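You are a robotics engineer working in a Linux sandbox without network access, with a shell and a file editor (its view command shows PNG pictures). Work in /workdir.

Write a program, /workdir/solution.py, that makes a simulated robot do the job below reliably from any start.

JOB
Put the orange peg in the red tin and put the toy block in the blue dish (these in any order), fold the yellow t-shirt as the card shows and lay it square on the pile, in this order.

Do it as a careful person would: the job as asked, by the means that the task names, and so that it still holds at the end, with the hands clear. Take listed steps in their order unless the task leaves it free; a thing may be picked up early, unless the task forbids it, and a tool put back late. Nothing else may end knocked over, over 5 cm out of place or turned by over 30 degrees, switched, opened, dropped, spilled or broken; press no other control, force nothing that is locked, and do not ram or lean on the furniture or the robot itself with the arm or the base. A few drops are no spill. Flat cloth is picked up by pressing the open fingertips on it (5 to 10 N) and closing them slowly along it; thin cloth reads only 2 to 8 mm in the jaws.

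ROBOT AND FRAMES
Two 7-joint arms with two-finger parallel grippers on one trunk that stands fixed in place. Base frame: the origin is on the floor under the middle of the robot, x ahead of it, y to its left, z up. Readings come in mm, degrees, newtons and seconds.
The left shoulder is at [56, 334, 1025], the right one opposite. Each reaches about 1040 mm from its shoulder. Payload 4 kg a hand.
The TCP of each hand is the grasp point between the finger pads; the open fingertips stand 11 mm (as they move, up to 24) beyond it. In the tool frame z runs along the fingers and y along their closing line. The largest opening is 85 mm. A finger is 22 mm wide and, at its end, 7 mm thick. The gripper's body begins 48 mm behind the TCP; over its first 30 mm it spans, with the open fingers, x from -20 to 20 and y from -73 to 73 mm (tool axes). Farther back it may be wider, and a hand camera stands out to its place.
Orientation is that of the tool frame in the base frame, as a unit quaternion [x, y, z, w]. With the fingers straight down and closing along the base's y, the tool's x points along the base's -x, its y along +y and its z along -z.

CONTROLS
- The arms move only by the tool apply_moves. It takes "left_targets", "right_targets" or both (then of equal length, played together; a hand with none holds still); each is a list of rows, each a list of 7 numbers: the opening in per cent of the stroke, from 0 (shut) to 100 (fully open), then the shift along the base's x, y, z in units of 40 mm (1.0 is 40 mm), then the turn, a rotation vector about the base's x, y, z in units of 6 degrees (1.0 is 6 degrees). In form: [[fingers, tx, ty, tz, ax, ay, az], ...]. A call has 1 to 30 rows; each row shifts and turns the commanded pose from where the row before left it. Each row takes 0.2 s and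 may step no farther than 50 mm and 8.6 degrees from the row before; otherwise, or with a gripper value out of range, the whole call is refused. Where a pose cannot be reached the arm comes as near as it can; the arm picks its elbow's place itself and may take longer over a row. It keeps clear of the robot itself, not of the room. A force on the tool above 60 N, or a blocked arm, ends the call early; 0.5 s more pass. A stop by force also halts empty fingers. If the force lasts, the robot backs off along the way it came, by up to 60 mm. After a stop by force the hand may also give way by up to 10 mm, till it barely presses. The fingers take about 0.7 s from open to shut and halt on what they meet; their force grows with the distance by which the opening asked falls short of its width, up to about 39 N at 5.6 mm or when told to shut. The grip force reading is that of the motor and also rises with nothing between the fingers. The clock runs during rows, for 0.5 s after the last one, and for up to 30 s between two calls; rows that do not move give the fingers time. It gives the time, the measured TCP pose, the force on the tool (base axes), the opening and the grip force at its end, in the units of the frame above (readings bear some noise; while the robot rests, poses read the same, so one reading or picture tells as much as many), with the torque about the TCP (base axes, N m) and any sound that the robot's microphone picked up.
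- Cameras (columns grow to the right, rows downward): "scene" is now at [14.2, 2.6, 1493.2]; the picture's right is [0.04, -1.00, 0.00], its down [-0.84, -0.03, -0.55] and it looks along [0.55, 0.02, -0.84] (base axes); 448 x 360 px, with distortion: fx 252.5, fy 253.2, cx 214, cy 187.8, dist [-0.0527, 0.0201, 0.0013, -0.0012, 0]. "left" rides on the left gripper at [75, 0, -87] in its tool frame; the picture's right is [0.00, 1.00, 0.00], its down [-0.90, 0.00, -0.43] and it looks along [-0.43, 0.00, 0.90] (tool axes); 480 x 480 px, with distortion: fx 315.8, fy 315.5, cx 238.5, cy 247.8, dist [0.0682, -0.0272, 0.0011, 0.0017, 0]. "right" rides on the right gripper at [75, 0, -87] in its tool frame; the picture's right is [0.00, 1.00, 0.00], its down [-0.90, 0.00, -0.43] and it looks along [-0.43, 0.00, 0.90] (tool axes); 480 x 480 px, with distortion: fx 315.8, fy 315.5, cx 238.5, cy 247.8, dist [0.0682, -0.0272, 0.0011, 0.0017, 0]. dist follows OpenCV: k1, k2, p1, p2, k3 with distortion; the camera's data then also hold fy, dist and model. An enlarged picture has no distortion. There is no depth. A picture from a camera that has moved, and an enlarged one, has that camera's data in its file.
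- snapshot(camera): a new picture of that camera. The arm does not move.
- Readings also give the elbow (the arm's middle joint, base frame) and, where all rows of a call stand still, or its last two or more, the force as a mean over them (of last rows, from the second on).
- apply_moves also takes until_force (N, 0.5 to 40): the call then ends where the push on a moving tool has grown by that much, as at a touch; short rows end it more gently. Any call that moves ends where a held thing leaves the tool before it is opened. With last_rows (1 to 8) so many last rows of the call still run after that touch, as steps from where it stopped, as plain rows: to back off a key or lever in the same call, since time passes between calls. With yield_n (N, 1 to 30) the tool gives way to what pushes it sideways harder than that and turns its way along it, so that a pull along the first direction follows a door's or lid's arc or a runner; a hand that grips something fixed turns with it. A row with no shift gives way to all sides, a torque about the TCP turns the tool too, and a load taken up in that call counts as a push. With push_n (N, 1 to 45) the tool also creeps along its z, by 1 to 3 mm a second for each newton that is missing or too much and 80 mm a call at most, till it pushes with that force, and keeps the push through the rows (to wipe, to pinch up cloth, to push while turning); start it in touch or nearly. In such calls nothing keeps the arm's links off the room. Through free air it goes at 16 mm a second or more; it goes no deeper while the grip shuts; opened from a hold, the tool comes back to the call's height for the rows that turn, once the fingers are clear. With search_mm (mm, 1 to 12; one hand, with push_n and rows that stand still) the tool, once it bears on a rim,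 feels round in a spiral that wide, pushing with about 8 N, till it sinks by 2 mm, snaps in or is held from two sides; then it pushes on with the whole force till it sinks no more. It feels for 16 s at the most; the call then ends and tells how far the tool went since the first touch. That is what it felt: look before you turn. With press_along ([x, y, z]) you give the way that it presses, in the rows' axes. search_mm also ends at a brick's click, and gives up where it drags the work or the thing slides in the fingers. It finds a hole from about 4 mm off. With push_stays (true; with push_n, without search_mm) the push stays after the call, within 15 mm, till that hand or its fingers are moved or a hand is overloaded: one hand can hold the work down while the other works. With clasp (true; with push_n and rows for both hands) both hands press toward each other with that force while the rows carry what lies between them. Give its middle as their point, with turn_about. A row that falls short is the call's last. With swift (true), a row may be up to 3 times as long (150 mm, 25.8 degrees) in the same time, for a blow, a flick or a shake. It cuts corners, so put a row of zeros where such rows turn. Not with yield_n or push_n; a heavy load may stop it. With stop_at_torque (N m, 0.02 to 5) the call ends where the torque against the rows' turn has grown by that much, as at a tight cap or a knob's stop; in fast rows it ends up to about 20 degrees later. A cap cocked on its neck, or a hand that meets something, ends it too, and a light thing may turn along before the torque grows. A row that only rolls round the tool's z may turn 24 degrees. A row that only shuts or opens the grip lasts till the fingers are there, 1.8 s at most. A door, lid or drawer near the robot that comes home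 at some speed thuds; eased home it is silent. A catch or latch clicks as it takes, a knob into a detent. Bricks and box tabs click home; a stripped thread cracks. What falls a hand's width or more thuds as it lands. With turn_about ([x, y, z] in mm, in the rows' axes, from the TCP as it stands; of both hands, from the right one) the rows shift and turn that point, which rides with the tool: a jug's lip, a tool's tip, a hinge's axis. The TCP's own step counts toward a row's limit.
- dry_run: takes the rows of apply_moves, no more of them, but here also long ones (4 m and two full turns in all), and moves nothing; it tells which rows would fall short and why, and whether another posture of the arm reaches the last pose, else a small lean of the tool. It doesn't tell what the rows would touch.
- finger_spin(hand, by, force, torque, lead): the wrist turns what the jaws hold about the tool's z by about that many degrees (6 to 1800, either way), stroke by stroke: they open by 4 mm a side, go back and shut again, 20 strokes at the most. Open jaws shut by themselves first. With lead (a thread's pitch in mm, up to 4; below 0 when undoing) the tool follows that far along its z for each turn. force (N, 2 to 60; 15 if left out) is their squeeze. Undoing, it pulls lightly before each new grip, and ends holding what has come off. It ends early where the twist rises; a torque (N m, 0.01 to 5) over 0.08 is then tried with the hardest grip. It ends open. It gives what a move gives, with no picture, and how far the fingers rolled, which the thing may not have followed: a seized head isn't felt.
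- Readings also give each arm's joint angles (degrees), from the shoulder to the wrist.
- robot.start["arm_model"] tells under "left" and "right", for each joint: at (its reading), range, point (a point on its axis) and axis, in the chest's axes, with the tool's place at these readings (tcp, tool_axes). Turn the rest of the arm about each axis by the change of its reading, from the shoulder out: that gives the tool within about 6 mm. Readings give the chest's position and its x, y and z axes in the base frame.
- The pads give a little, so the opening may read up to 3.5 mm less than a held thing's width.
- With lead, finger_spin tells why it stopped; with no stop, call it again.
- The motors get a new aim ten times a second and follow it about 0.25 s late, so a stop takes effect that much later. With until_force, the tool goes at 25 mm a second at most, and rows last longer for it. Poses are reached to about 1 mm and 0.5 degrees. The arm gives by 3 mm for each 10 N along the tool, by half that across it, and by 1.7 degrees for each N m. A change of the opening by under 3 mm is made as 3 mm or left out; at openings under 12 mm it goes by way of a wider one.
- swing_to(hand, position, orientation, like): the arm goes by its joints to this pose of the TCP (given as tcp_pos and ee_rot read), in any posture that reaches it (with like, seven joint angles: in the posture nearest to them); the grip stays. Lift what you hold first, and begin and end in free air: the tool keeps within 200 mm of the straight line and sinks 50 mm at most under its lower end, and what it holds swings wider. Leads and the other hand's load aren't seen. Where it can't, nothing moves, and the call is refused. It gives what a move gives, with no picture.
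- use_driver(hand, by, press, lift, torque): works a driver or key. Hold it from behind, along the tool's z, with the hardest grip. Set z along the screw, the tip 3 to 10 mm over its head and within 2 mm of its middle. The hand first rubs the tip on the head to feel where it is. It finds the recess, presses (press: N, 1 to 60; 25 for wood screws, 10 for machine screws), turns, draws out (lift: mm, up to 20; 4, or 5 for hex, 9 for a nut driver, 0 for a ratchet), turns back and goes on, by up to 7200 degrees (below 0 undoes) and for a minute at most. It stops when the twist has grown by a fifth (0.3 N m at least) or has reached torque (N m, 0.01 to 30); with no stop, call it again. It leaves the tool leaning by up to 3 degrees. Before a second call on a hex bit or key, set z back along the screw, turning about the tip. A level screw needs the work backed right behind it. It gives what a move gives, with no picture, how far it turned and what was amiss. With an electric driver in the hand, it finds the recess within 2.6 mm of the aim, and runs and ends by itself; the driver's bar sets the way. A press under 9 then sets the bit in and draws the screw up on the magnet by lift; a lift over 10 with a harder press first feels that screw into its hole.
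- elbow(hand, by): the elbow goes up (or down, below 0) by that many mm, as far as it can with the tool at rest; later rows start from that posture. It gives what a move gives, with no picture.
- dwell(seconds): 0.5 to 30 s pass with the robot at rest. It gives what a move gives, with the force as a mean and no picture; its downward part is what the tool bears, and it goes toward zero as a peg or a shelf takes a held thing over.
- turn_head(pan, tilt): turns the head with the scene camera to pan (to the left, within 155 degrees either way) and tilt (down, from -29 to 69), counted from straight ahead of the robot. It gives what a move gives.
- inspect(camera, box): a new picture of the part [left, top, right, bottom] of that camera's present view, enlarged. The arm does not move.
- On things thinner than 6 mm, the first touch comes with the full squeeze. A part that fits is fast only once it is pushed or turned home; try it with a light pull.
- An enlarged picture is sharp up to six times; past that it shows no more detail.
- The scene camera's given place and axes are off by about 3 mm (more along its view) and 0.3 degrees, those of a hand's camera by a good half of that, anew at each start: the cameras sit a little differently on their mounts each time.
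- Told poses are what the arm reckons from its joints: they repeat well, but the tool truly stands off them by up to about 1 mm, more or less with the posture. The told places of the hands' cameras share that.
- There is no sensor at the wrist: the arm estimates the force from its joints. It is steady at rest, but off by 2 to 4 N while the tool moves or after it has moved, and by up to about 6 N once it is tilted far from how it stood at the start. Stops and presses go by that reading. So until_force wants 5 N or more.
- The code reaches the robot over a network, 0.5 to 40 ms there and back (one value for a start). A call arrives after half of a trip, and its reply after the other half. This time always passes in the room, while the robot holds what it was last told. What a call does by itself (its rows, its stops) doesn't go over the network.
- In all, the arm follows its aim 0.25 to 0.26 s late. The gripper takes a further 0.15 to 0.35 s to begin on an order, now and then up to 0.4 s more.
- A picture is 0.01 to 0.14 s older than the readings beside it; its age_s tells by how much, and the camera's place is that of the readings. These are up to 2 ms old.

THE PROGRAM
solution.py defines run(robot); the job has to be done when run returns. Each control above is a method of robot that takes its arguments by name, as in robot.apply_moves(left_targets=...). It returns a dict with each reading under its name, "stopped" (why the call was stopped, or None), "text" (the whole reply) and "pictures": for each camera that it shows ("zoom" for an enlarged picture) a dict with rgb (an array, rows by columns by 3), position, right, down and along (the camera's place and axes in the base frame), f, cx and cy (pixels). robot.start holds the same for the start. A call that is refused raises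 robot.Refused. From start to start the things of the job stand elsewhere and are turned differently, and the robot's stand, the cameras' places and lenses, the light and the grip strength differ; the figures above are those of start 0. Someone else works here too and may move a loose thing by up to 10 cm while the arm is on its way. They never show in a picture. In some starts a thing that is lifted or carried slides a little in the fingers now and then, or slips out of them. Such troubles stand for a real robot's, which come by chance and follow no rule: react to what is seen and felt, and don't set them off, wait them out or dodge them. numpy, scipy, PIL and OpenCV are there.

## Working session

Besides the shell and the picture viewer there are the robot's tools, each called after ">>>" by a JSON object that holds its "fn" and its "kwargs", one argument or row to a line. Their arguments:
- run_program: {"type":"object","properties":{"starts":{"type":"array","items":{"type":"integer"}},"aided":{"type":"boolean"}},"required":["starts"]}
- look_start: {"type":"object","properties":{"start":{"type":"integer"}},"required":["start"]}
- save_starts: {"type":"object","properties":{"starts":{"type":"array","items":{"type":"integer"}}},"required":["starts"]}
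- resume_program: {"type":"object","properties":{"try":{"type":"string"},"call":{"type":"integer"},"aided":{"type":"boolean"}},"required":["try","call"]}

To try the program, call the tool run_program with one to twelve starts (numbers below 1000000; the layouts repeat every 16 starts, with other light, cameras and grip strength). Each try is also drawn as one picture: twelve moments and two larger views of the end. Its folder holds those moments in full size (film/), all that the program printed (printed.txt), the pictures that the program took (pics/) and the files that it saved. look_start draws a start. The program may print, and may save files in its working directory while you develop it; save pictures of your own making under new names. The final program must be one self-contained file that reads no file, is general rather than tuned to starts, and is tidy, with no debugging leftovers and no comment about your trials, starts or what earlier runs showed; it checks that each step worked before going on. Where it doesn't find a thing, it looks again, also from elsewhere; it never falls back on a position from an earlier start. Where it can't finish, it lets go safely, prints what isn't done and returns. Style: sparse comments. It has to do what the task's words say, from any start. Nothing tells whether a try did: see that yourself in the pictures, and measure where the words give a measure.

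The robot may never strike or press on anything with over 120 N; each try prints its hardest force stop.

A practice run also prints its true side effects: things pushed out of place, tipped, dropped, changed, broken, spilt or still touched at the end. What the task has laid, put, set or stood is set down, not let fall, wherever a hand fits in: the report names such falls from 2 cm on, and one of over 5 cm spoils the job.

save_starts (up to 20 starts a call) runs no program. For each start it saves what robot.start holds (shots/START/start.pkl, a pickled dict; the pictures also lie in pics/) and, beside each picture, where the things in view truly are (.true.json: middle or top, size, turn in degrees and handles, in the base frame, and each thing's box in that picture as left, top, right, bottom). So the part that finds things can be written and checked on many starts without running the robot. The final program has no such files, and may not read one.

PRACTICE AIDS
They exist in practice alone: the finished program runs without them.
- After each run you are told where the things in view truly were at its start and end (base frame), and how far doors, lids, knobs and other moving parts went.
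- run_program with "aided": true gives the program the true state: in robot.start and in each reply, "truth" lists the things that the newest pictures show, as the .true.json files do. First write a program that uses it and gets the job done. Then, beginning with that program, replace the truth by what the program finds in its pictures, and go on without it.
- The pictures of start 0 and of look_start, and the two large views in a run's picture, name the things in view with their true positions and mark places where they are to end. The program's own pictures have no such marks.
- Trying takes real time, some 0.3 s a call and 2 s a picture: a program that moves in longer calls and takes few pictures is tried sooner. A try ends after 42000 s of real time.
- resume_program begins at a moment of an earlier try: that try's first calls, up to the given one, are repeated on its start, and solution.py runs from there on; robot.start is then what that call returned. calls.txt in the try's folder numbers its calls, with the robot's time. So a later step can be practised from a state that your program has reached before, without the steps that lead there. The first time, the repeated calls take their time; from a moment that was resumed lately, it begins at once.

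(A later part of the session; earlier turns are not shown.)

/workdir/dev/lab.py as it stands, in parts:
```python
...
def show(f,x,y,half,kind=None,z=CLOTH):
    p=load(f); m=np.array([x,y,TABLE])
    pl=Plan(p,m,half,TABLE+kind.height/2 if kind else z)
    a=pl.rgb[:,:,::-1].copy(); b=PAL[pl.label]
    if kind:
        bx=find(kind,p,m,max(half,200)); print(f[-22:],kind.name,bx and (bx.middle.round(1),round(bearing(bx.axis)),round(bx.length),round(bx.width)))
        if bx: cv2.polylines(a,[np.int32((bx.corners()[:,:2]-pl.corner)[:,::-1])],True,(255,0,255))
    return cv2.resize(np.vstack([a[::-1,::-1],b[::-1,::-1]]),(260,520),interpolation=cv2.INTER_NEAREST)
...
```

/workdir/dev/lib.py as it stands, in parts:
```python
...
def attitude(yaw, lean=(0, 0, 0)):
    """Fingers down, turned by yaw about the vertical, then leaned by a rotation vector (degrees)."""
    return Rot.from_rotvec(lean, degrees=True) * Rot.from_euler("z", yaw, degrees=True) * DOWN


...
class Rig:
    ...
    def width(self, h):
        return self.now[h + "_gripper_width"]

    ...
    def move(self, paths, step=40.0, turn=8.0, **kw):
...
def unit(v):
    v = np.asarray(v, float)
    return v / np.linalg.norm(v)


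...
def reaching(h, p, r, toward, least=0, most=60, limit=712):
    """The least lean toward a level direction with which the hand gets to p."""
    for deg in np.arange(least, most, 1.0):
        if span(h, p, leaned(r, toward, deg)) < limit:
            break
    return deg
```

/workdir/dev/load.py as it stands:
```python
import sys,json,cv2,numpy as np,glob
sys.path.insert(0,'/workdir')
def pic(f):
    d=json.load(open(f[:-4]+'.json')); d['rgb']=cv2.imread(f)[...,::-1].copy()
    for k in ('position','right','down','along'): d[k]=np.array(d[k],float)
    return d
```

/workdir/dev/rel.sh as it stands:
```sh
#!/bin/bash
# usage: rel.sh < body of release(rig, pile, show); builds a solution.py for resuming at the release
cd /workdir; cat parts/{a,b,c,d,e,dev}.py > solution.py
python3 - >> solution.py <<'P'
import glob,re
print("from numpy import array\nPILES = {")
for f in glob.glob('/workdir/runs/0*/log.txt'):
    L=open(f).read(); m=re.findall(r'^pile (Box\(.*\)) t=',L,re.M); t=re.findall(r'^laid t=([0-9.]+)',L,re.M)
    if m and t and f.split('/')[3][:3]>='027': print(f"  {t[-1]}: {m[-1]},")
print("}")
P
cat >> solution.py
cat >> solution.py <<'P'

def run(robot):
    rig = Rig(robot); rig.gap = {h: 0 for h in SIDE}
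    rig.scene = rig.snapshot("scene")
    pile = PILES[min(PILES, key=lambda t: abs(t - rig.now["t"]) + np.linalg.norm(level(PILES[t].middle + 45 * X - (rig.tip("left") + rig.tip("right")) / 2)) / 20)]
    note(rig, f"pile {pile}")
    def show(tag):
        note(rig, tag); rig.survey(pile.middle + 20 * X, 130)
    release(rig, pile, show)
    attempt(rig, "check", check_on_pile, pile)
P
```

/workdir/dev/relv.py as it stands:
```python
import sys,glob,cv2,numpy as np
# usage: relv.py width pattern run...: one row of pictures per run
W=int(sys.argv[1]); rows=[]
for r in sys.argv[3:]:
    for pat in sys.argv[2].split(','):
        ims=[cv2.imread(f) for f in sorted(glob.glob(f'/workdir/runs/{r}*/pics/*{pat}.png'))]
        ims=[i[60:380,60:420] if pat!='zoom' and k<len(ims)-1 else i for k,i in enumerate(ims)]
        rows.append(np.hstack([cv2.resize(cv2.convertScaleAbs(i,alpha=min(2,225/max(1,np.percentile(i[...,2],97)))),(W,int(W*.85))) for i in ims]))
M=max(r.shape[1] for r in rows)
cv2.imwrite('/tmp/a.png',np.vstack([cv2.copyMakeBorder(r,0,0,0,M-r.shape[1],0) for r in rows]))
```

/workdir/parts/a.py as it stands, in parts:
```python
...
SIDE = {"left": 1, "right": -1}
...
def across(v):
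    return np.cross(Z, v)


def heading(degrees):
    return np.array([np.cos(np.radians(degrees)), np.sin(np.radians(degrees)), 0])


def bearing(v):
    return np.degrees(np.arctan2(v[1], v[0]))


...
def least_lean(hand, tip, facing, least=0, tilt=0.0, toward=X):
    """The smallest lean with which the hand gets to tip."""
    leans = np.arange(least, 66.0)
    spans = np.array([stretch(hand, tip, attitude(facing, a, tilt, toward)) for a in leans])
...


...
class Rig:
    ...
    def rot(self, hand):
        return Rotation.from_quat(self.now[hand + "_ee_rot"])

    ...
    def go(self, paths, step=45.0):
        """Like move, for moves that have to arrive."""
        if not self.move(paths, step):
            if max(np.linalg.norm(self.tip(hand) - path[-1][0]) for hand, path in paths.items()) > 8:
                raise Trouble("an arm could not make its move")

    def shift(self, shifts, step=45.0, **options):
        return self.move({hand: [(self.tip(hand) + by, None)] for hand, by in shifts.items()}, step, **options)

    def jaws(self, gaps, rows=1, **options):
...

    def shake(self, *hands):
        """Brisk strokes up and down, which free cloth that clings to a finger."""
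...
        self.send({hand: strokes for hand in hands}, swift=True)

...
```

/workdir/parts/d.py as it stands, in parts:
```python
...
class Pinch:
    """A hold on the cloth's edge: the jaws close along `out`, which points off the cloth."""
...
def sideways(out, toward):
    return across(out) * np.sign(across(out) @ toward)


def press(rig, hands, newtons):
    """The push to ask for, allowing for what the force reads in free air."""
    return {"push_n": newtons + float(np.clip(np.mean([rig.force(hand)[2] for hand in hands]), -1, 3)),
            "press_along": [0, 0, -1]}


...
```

View /tmp/a.png

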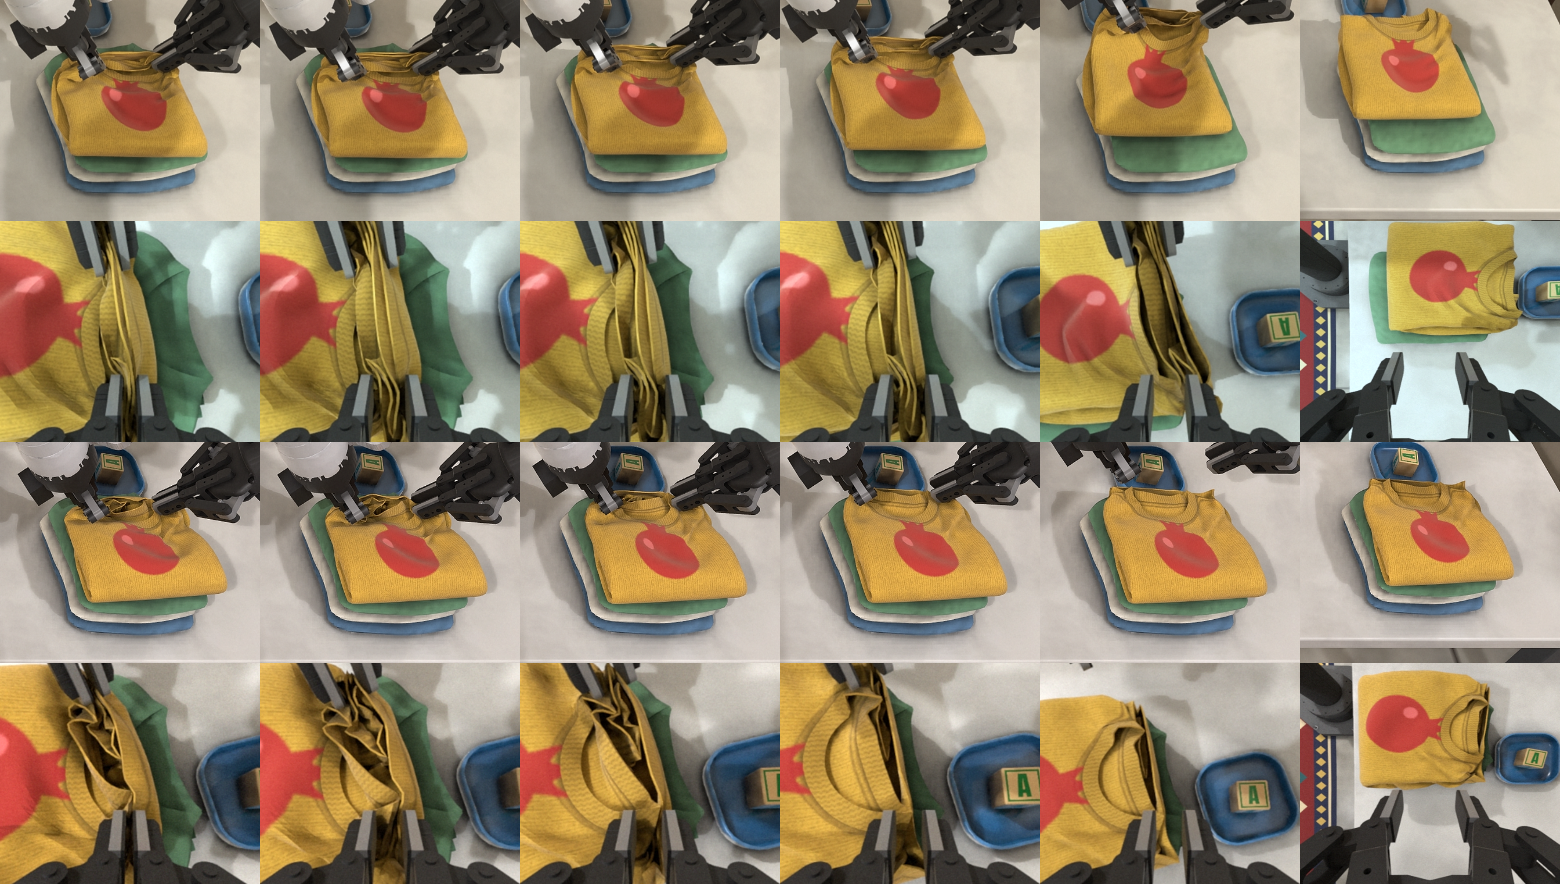

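```bash
cd /workdir; cat > dev/relA.py <<'E'
def release(rig, pile, show):
    ways = {hand: unit(sideways(rig.rot(hand).apply(Z), pile.axis)) for hand in SIDE}
    def pose(hand, by):
        tip, facing = rig.tip(hand) + by, rig.rot(hand).apply(Z)
        lean = np.degrees(np.arccos(-facing[2]))
        return tip, attitude(facing, least_lean(hand, tip, facing, lean))
    gaps = {hand: A * rig.width(hand) + B for hand in ways}
    rig.jaws(gaps); show("open")
    rig.move({h: [pose(h, w * S + Z * H)] for h, w in ways.items()}, 18); show("swept")
    rig.move({h: [pose(h, w * 8 + Z * 50)] for h, w in ways.items()}, 18); show("up")
    rig.shake(*ways)
E
(cat dev/relA.py; echo "A,B,S,H=3,10,55,0") | dev/rel.sh
```

```text
(no output)
```

>>> {"fn": "resume_program", "kwargs": {
  "try": "027_start28",
  "call": 179
}}

```text
start 28: the program ran to its end; ended at 304 s after 12 calls; force stops 0; side effects: none; picture: runs/030_start28/film.png
truly, at the start (base frame, mm): orange peg middle [522.0, 347.0, 748.0], turned -69.0 degrees; red tin top [655.0, 385.0, 744.0], turned -90.0 degrees; toy block middle [722.0, -219.0, 756.0], turned 92.0 degrees; blue dish top [744.0, -325.0, 744.0], turned -180.0 degrees; yellow t-shirt middle [624.0, 67.0, 742.0], its own corners (two of the hem, then the upper outer ends) [[416.0, 213.0, 742.0], [422.0, -88.0, 742.0], [730.0, -161.0, 743.0], [720.0, 299.0, 743.0]], the middle of its top edge [804.0, 71.0, 742.0], 100% lying open; red tin middle [655.0, 385.0, 760.0], turned -90.0 degrees; folded green t-shirt middle [546.0, -338.0, 791.0], turned -86.0 degrees; folded cream t-shirt middle [546.0, -330.0, 770.0], turned -85.0 degrees; folded blue t-shirt middle [542.0, -338.0, 750.0], turned -87.0 degrees
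truly, at the end (base frame, mm): orange peg middle [654.0, 384.0, 752.0], turned 0.0 degrees; red tin top [655.0, 385.0, 744.0], turned -90.0 degrees; toy block middle [740.0, -326.0, 760.0], turned -179.0 degrees; blue dish top [744.0, -325.0, 744.0], turned -180.0 degrees; yellow t-shirt middle [543.0, -330.0, 814.0], its own corners (two of the hem, then the upper outer ends) [[621.0, -315.0, 809.0], [630.0, -370.0, 819.0], [552.0, -277.0, 813.0], [557.0, -373.0, 817.0]], the middle of its top edge [633.0, -342.0, 816.0], 27% lying open; folded green t-shirt middle [546.0, -338.0, 791.0], turned -86.0 degrees; folded cream t-shirt middle [546.0, -330.0, 770.0], turned -85.0 degrees; folded blue t-shirt middle [542.0, -338.0, 750.0], turned -87.0 degrees; blue dish middle [744.0, -325.0, 750.0], turned -180.0 degrees; red tin middle [655.0, 385.0, 760.0], turned -90.0 degrees
```

>>> {"fn": "resume_program", "kwargs": {
  "try": "027_start26",
  "call": 179
}}

```text
start 26: the program ran to its end; ended at 298 s after 12 calls; force stops 0; side effects: none; picture: runs/031_start26/film.png
truly, at the start (base frame, mm): orange peg middle [478.0, 402.0, 748.0], turned 177.0 degrees; red tin top [655.0, 285.0, 744.0], turned -90.0 degrees; toy block middle [766.0, -326.0, 756.0], turned 104.0 degrees; blue dish top [695.0, -470.0, 744.0], turned -90.0 degrees; yellow t-shirt middle [639.0, -38.0, 742.0], its own corners (two of the hem, then the upper outer ends) [[437.0, 116.0, 742.0], [431.0, -185.0, 742.0], [735.0, -270.0, 743.0], [744.0, 190.0, 743.0]], the middle of its top edge [819.0, -42.0, 742.0], 100% lying open; red tin middle [655.0, 285.0, 760.0], turned -90.0 degrees; folded green t-shirt middle [530.0, -430.0, 791.0], turned -90.0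 degrees; folded cream t-shirt middle [532.0, -425.0, 770.0], turned -89.0 degrees; folded blue t-shirt middle [527.0, -431.0, 750.0], turned -91.0 degrees; blue dish middle [695.0, -470.0, 750.0], turned -90.0 degrees
truly, at the end (base frame, mm): orange peg middle [664.0, 284.0, 752.0], turned 171.0 degrees; red tin top [655.0, 285.0, 744.0], turned -90.0 degrees; toy block middle [696.0, -471.0, 760.0], turned -13.0 degrees; blue dish top [695.0, -470.0, 744.0], turned -90.0 degrees; yellow t-shirt middle [511.0, -434.0, 817.0], its own corners (two of the hem, then the upper outer ends) [[596.0, -426.0, 821.0], [586.0, -478.0, 813.0], [523.0, -392.0, 818.0], [516.0, -474.0, 816.0]], the middle of its top edge [590.0, -436.0, 825.0], 25% lying open; folded green t-shirt middle [530.0, -430.0, 791.0], turned -90.0 degrees; folded cream t-shirt middle [532.0, -425.0, 770.0], turned -89.0 degrees; folded blue t-shirt middle [527.0, -431.0, 750.0], turned -91.0 degrees; blue dish middle [695.0, -470.0, 750.0], turned -90.0 degrees; red tin middle [655.0, 285.0, 760.0], turned -90.0 degrees
```

```bash
cd /workdir; R=$(ls -d runs/* | tail -2 | cut -c6-8 | xargs); python3 dev/relv.py 260 zoom $R; cp /tmp/a.png /tmp/b.png; python3 dev/fin.py 028,${R% *},029,${R#* } 2 221;  python3 -c "
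import cv2,numpy as np
cv2.imwrite('/tmp/a.png',np.hstack([cv2.imread('/tmp/b.png'),cv2.imread('/tmp/a.png')]))"; for r in $R; do grep -E '^(open|swept|!!)' runs/$r*/log.txt | cut -c1-130; done
```

```text
028_start28 out near/far/right/left [-38  26 -14  19] size 186 x 181 turn -3 fill 0.92 pile 197 x 182
030_start28 out near/far/right/left [-13  11  -4  10] size 188 x 180 turn -5 fill 0.94 pile 197 x 182
029_start26 out near/far/right/left [ -4 -16   3   4] size 176 x 187 turn -1 fill 0.91 pile 197 x 180
031_start26 out near/far/right/left [ -4 -12   2   4] size 180 x 186 turn -1 fill 0.92 pile 197 x 180
open t=290.4 rt=106  | l [577, -302, 821] F[0, 2, 2] w35.2 | r [583, -382, 820] F[1, -2, 1] w32.0
swept t=291.8 rt=131  | l [631, -291, 821] F[-2, 1, 1] w35.2 | r [638, -385, 820] F[-2, -1, 1] w32.0
open t=283.2 rt=113  | l [570, -386, 823] F[0, 2, 0] w25.2 | r [572, -474, 824] F[-3, 0, 0] w22.0
swept t=284.6 rt=136  | l [622, -373, 823] F[-1, 1, -1] w25.2 | r [624, -488, 824] F[-3, -1, -1] w22.0
```

View /tmp/a.png

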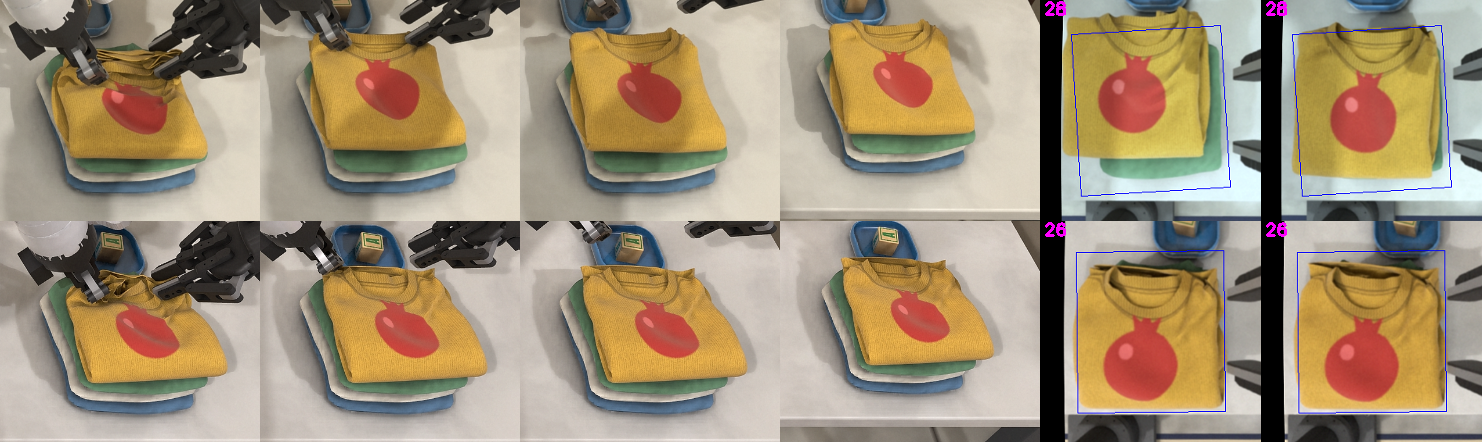

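```bash
cd /workdir; (cat dev/relA.py; cat <<'E'
A,B,S,H=3,10,55,0
first=release
def release(rig, pile, show):
    first(rig, pile, lambda t: None)
    for n in (3,):
        ps = {}
        for hand, side in SIDE.items():
            facing = heading(bearing(pile.axis) - side * 75)
            spot = pile.middle + 45 * pile.axis + side * 55 * across(pile.axis)
            p = Pinch(spot, sideways(facing, pile.axis), facing, 36, 0).reaching(hand, spot + 25 * pile.axis + Z * 50)
            ps[hand] = p, spot
        rig.jaws({h: 4 for h in SIDE})
        rig.go({h: [p.pose(s + Z * 50), p.pose(s + Z * 22)] for h, (p, s) in ps.items()}, 20); show("above")
        push = press(rig, SIDE, n)
        rig.jaws({h: 4 for h in SIDE}, 6, **push); show("down")
        rig.shift({h: 22 * pile.axis for h in SIDE}, 5, **push); show("drawn")
        rig.shift({h: Z * 40 for h in SIDE}); show("up")
E
) | dev/rel.sh
```

```text
(no output)
```

>>> {"fn": "resume_program", "kwargs": {
  "try": "027_start26",
  "call": 179
}}

```text
start 26: the program ran to its end; ended at 305 s after 18 calls; force stops 0; side effects: none; picture: runs/032_start26/film.png
truly, at the start (base frame, mm): orange peg middle [478.0, 402.0, 748.0], turned 177.0 degrees; red tin top [655.0, 285.0, 744.0], turned -90.0 degrees; toy block middle [766.0, -326.0, 756.0], turned 104.0 degrees; blue dish top [695.0, -470.0, 744.0], turned -90.0 degrees; yellow t-shirt middle [639.0, -38.0, 742.0], its own corners (two of the hem, then the upper outer ends) [[437.0, 116.0, 742.0], [431.0, -185.0, 742.0], [735.0, -270.0, 743.0], [744.0, 190.0, 743.0]], the middle of its top edge [819.0, -42.0, 742.0], 100% lying open; red tin middle [655.0, 285.0, 760.0], turned -90.0 degrees; folded green t-shirt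 middle [530.0, -430.0, 791.0], turned -90.0 degrees; folded cream t-shirt middle [532.0, -425.0, 770.0], turned -89.0 degrees; folded blue t-shirt middle [527.0, -431.0, 750.0], turned -91.0 degrees; blue dish middle [695.0, -470.0, 750.0], turned -90.0 degrees
truly, at the end (base frame, mm): orange peg middle [664.0, 284.0, 752.0], turned 171.0 degrees; red tin top [655.0, 285.0, 744.0], turned -90.0 degrees; toy block middle [696.0, -471.0, 760.0], turned -13.0 degrees; blue dish top [695.0, -470.0, 744.0], turned -90.0 degrees; yellow t-shirt middle [516.0, -435.0, 817.0], its own corners (two of the hem, then the upper outer ends) [[604.0, -427.0, 812.0], [588.0, -479.0, 810.0], [528.0, -392.0, 817.0], [522.0, -475.0, 816.0]], the middle of its top edge [601.0, -437.0, 814.0], 27% lying open; folded green t-shirt middle [531.0, -430.0, 791.0], turned -90.0 degrees; folded cream t-shirt middle [532.0, -425.0, 770.0], turned -89.0 degrees; folded blue t-shirt middle [527.0, -431.0, 750.0], turned -91.0 degrees; blue dish middle [695.0, -470.0, 750.0], turned -90.0 degrees; red tin middle [655.0, 285.0, 760.0], turned -90.0 degrees
```

```bash
cd /workdir; R=$(ls -d runs/* | tail -1 | cut -c6-8 | xargs); python3 dev/relv.py 260 zoom $R; cp /tmp/a.png /tmp/b.png; python3 dev/fin.py $R 1 221;  python3 -c "
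import cv2,numpy as np
cv2.imwrite('/tmp/a.png',np.hstack([cv2.imread('/tmp/b.png'),cv2.imread('/tmp/a.png')]))"; for r in $R; do grep -E '^(above|down|drawn|!!)' runs/$r*/log.txt | cut -c1-130; done
```

```text
032_start26 out near/far/right/left [-7 -3  2  3] size 184 x 185 turn -1 fill 0.93 pile 197 x 180
above t=292.2 rt=173  | l [576, -385, 833] F[-1, 2, -1] w4.8 | r [578, -479, 832] F[-2, -1, 0] w3.6
down t=294.0 rt=199  | l [577, -385, 821] F[0, 1, 0] w4.8 | r [577, -478, 825] F[-2, -1, 0] w3.6
drawn t=295.6 rt=229  | l [598, -385, 815] F[-3, 2, 2] w4.8 | r [599, -478, 821] F[-1, 0, 0] w3.6
```

View /tmp/a.png

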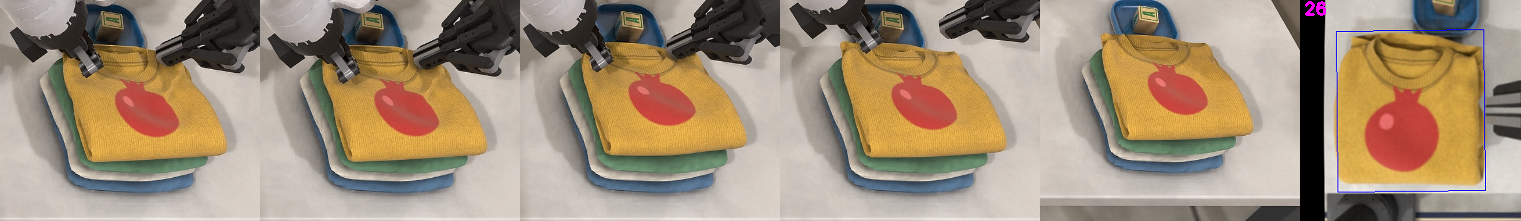

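```bash
cd /workdir && ls && wc -l parts/* && cat parts/a.py && cat dev/mk.sh
```

```text
dev
parts
pics
runs
shots
solution.py
start0
  222 parts/a.py
  235 parts/b.py
  171 parts/c.py
  386 parts/d.py
   22 parts/dev.py
   79 parts/e.py
 1115 total
"""Put the peg in the tin and the block in the dish, then fold the t-shirt on to the pile."""
from contextlib import suppress
from dataclasses import dataclass, replace

import cv2
import numpy as np
from scipy import ndimage, optimize
from scipy.spatial.transform import Rotation

SIDE = {"left": 1, "right": -1}
X, Y, Z = np.eye(3)
STILL = np.zeros(3)
TABLE = 740.0
CLOTH = TABLE + 3
VESSEL_FLOOR = 4.0
NEAREST = 380.0
FINGERTIP = np.array([0, 0, 24.0])
MM_PER_PERCENT = 0.85
REACH = 708
POSTURE = [-35, 20, -5, 92, 2, 68, 30]

FOLD_SPREAD = 4
HEM_SHORT = 36
TOP_DEPTH = 62
TOP_APART = 100
TOP_SLANT = 15
TOP_WIDER = 2
LAY_SLANT = 15
LAY_END = -3
LAY_TOUCH = 5
LAY_SWEEP = 48


class Trouble(Exception):
    """A step that could not be done."""


# Geometry

def unit(v):
    return np.asarray(v, float) / np.linalg.norm(v)


def level(p, z=0.0):
    return np.array([p[0], p[1], z], float)


def across(v):
    return np.cross(Z, v)


def heading(degrees):
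    return np.array([np.cos(np.radians(degrees)), np.sin(np.radians(degrees)), 0])


def bearing(v):
    return np.degrees(np.arctan2(v[1], v[0]))


def turn(axis, degrees):
    return Rotation.from_rotvec(unit(axis) * degrees, degrees=True)


def attitude(facing, lean=0.0, tilt=0.0, toward=X):
    """Fingers down with the camera on the `facing` side, swung that way by lean and `toward` by tilt."""
    facing = unit(level(facing))
    down = Rotation.from_matrix(np.stack([facing, np.cross(-Z, facing), -Z], 1))
    return turn(np.cross(-Z, toward), tilt) * turn(np.cross(-Z, facing), lean) * down


def stretch(hand, tip, rot):
    """Distance from the shoulder to the wrist with the fingertips at tip."""
    return np.linalg.norm(tip - rot.apply([0, 0, 334]) - [56, 334 * SIDE[hand], 1025])


def least_lean(hand, tip, facing, least=0, tilt=0.0, toward=X):
    """The smallest lean with which the hand gets to tip."""
    leans = np.arange(least, 66.0)
    spans = np.array([stretch(hand, tip, attitude(facing, a, tilt, toward)) for a in leans])
    return leans[np.argmax(spans < REACH)] if spans.min() < REACH else leans[spans.argmin()]


# Motion

class Rig:
    """The robot, moved by waypoints of its fingertips."""

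    def __init__(self, robot):
        self.robot = robot
        self.now = robot.start
        self.gap = {hand: min(85.0, self.width(hand)) for hand in SIDE}
        self.scene = None

    def rot(self, hand):
        return Rotation.from_quat(self.now[hand + "_ee_rot"])

    def tip(self, hand):
        return self.now[hand + "_tcp_pos"] + self.rot(hand).apply(FINGERTIP)

    def width(self, hand):
        return self.now[hand + "_gripper_width"]

    def force(self, hand):
        return np.array(self.now[hand + "_ft_force"])

    def holds(self, *hands):
        return all(self.gap[hand] == 0 and self.width(hand) > 1.1 for hand in hands)

    def send(self, rows, **options):
        """rows: hand -> [(opening in mm, shift, turn in degrees)]. True if they all ran."""
        targets = {hand + "_targets": [[float(min(100, gap / MM_PER_PERCENT)), *map(float, shift / 40),
                                        *map(float, spin / 6)] for gap, shift, spin in own]
                   for hand, own in rows.items()}
        self.now = self.robot.apply_moves(**targets, **options)
        self.gap.update({hand: own[-1][0] for hand, own in rows.items()})
        return not self.now["stopped"] and "out of reach" not in self.now["text"]

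    def move(self, paths, step=45.0, **options):
        """paths: hand -> equally many (tip, rotation or None). True if the hands got there."""
        rows = {hand: [] for hand in paths}
        at = {hand: (self.tip(hand), self.rot(hand)) for hand in paths}
        for goals in zip(*paths.values()):
            legs = {}
            for hand, (tip, rot) in zip(paths, goals):
                tip0, rot0 = at[hand]
                rot = rot0 if rot is None else rot
                shift = tip - rot.apply(FINGERTIP) - tip0 + rot0.apply(FINGERTIP)
                legs[hand] = shift, (rot * rot0.inv()).as_rotvec(degrees=True)
                at[hand] = tip, rot
            n = max(int(max(np.linalg.norm(shift) / step, np.linalg.norm(spin) / 8)) + 1
                    for shift, spin in legs.values())
            for hand, (shift, spin) in legs.items():
                rows[hand] += [(self.gap[hand], shift / n, spin / n)] * n
        count = len(next(iter(rows.values())))
        return all(self.send({hand: own[i:i + 30] for hand, own in rows.items()}, **options)
                   for i in range(0, count, 30))

    def go(self, paths, step=45.0):
        """Like move, for moves that have to arrive."""
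        if not self.move(paths, step):
            if max(np.linalg.norm(self.tip(hand) - path[-1][0]) for hand, path in paths.items()) > 8:
                raise Trouble("an arm could not make its move")

    def shift(self, shifts, step=45.0, **options):
        return self.move({hand: [(self.tip(hand) + by, None)] for hand, by in shifts.items()}, step, **options)

    def jaws(self, gaps, rows=1, **options):
        return self.send({hand: [(gap, STILL, STILL)] * rows for hand, gap in gaps.items()}, **options)

    def shake(self, *hands):
        """Brisk strokes up and down, which free cloth that clings to a finger."""
        strokes = [(40, Z * rise, STILL) for rise in (-25, 0, 55, 0, -55, 0, 55)]
        self.send({hand: strokes for hand in hands}, swift=True)

    def travel(self, goals, height=TABLE + 140):
        """Through free air to hand -> (tip, rotation), the camera turning by way of the far side."""
        paths = {}
        for hand, (tip, rot) in goals.items():
            here = self.tip(hand)
            start, end = level(here, max(here[2], height)), level(tip, max(tip[2], height))
            first, last = (bearing(r.apply(X)) for r in (self.rot(hand), rot))
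            half = (rot * self.rot(hand).inv()).as_rotvec() / 2
            middle = Rotation.from_rotvec(half) * self.rot(hand)
            if abs(first - last) > 150:
                middle = attitude(heading((first + last) / 2))
            paths[hand] = [(within_reach(hand, start, self.rot(hand)), None),
                           (within_reach(hand, (start + end) / 2, middle), middle),
                           (within_reach(hand, end, rot), rot), (tip, rot)]
        self.go(paths)

    def park(self, *hands):
        goals = {hand: rest_pose(hand) for hand in hands or SIDE}
        goals = {hand: pose for hand, pose in goals.items() if np.linalg.norm(self.tip(hand) - pose[0]) > 15}
        try:
            if goals:
                self.travel(goals)
        except Trouble:
            if self.now["stopped"]:
                raise
        for hand, (tip, _) in goals.items():
            if (np.abs(np.subtract(self.now[hand + "_joint angles"], POSTURE)).max() > 65
                    or np.linalg.norm(self.tip(hand) - tip) > 15):
                note(self, f"q {hand} {np.round(self.now[hand + '_joint angles'])}")
                self.unwind(hand)

    def unwind(self, hand):
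        """To the resting place in the usual posture, whatever the wrist's present turn."""
        tip, rot = rest_pose(hand)
        self.shift({hand: Z * max(0, tip[2] - self.tip(hand)[2])})
        try:
            self.now = self.robot.swing_to(hand=hand, position=(tip - rot.apply(FINGERTIP)).tolist(),
                                           orientation=rot.as_quat().tolist(), like=POSTURE)
        except self.robot.Refused:
            self.travel({hand: (tip, rot)})

    def snapshot(self, camera):
        return self.robot.snapshot(camera=camera)["pictures"][camera]

    def survey(self, middle, half):
        """An enlarged scene picture of a square of the table."""
        corners = [level(middle, z) + [dx, dy, 0] for dx in (-half, half) for dy in (-half, half)
                   for z in (TABLE, TABLE + 60)]
        pixels = project(self.scene, np.array(corners))
        size = self.scene["rgb"].shape[1::-1]
        box = np.r_[np.clip(pixels.min(0), 0, size), np.clip(pixels.max(0) + 1, 0, size)]
        return self.robot.inspect(camera="scene", box=[int(v) for v in box])["pictures"]["zoom"]


def rest_pose(hand):
    return np.array([430, 560 * SIDE[hand], TABLE + 230]), attitude(X)


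def within_reach(hand, tip, rot):
    """tip, drawn level toward or away from the shoulder as far as the arm needs."""
    for _ in range(40):
        span = stretch(hand, tip, rot)
        if 270 < span < 715:
            break
        out = unit(level(tip - rot.apply([0, 0, 334]) - [56, 334 * SIDE[hand], 0]))
        tip = tip + out * (5 if span <= 270 else -5)
    return tip

#!/bin/bash
# usage: mk.sh '[dict(..), dict(..)]' (development build) | mk.sh final
cd /workdir
if [ "$1" = final ]; then cat parts/{a,b,c,d,e}.py | grep -vE '^\s*(note\(|setup\()' > solution.py
else cat parts/{a,b,c,d,e,dev}.py > solution.py; echo "VARIANTS = ${1:-[{\}]}" >> solution.py; fi
python3 -c "import ast;ast.parse(open('solution.py').read())" && python3 -m pyflakes solution.py 2>&1 | head; wc -l solution.py
```

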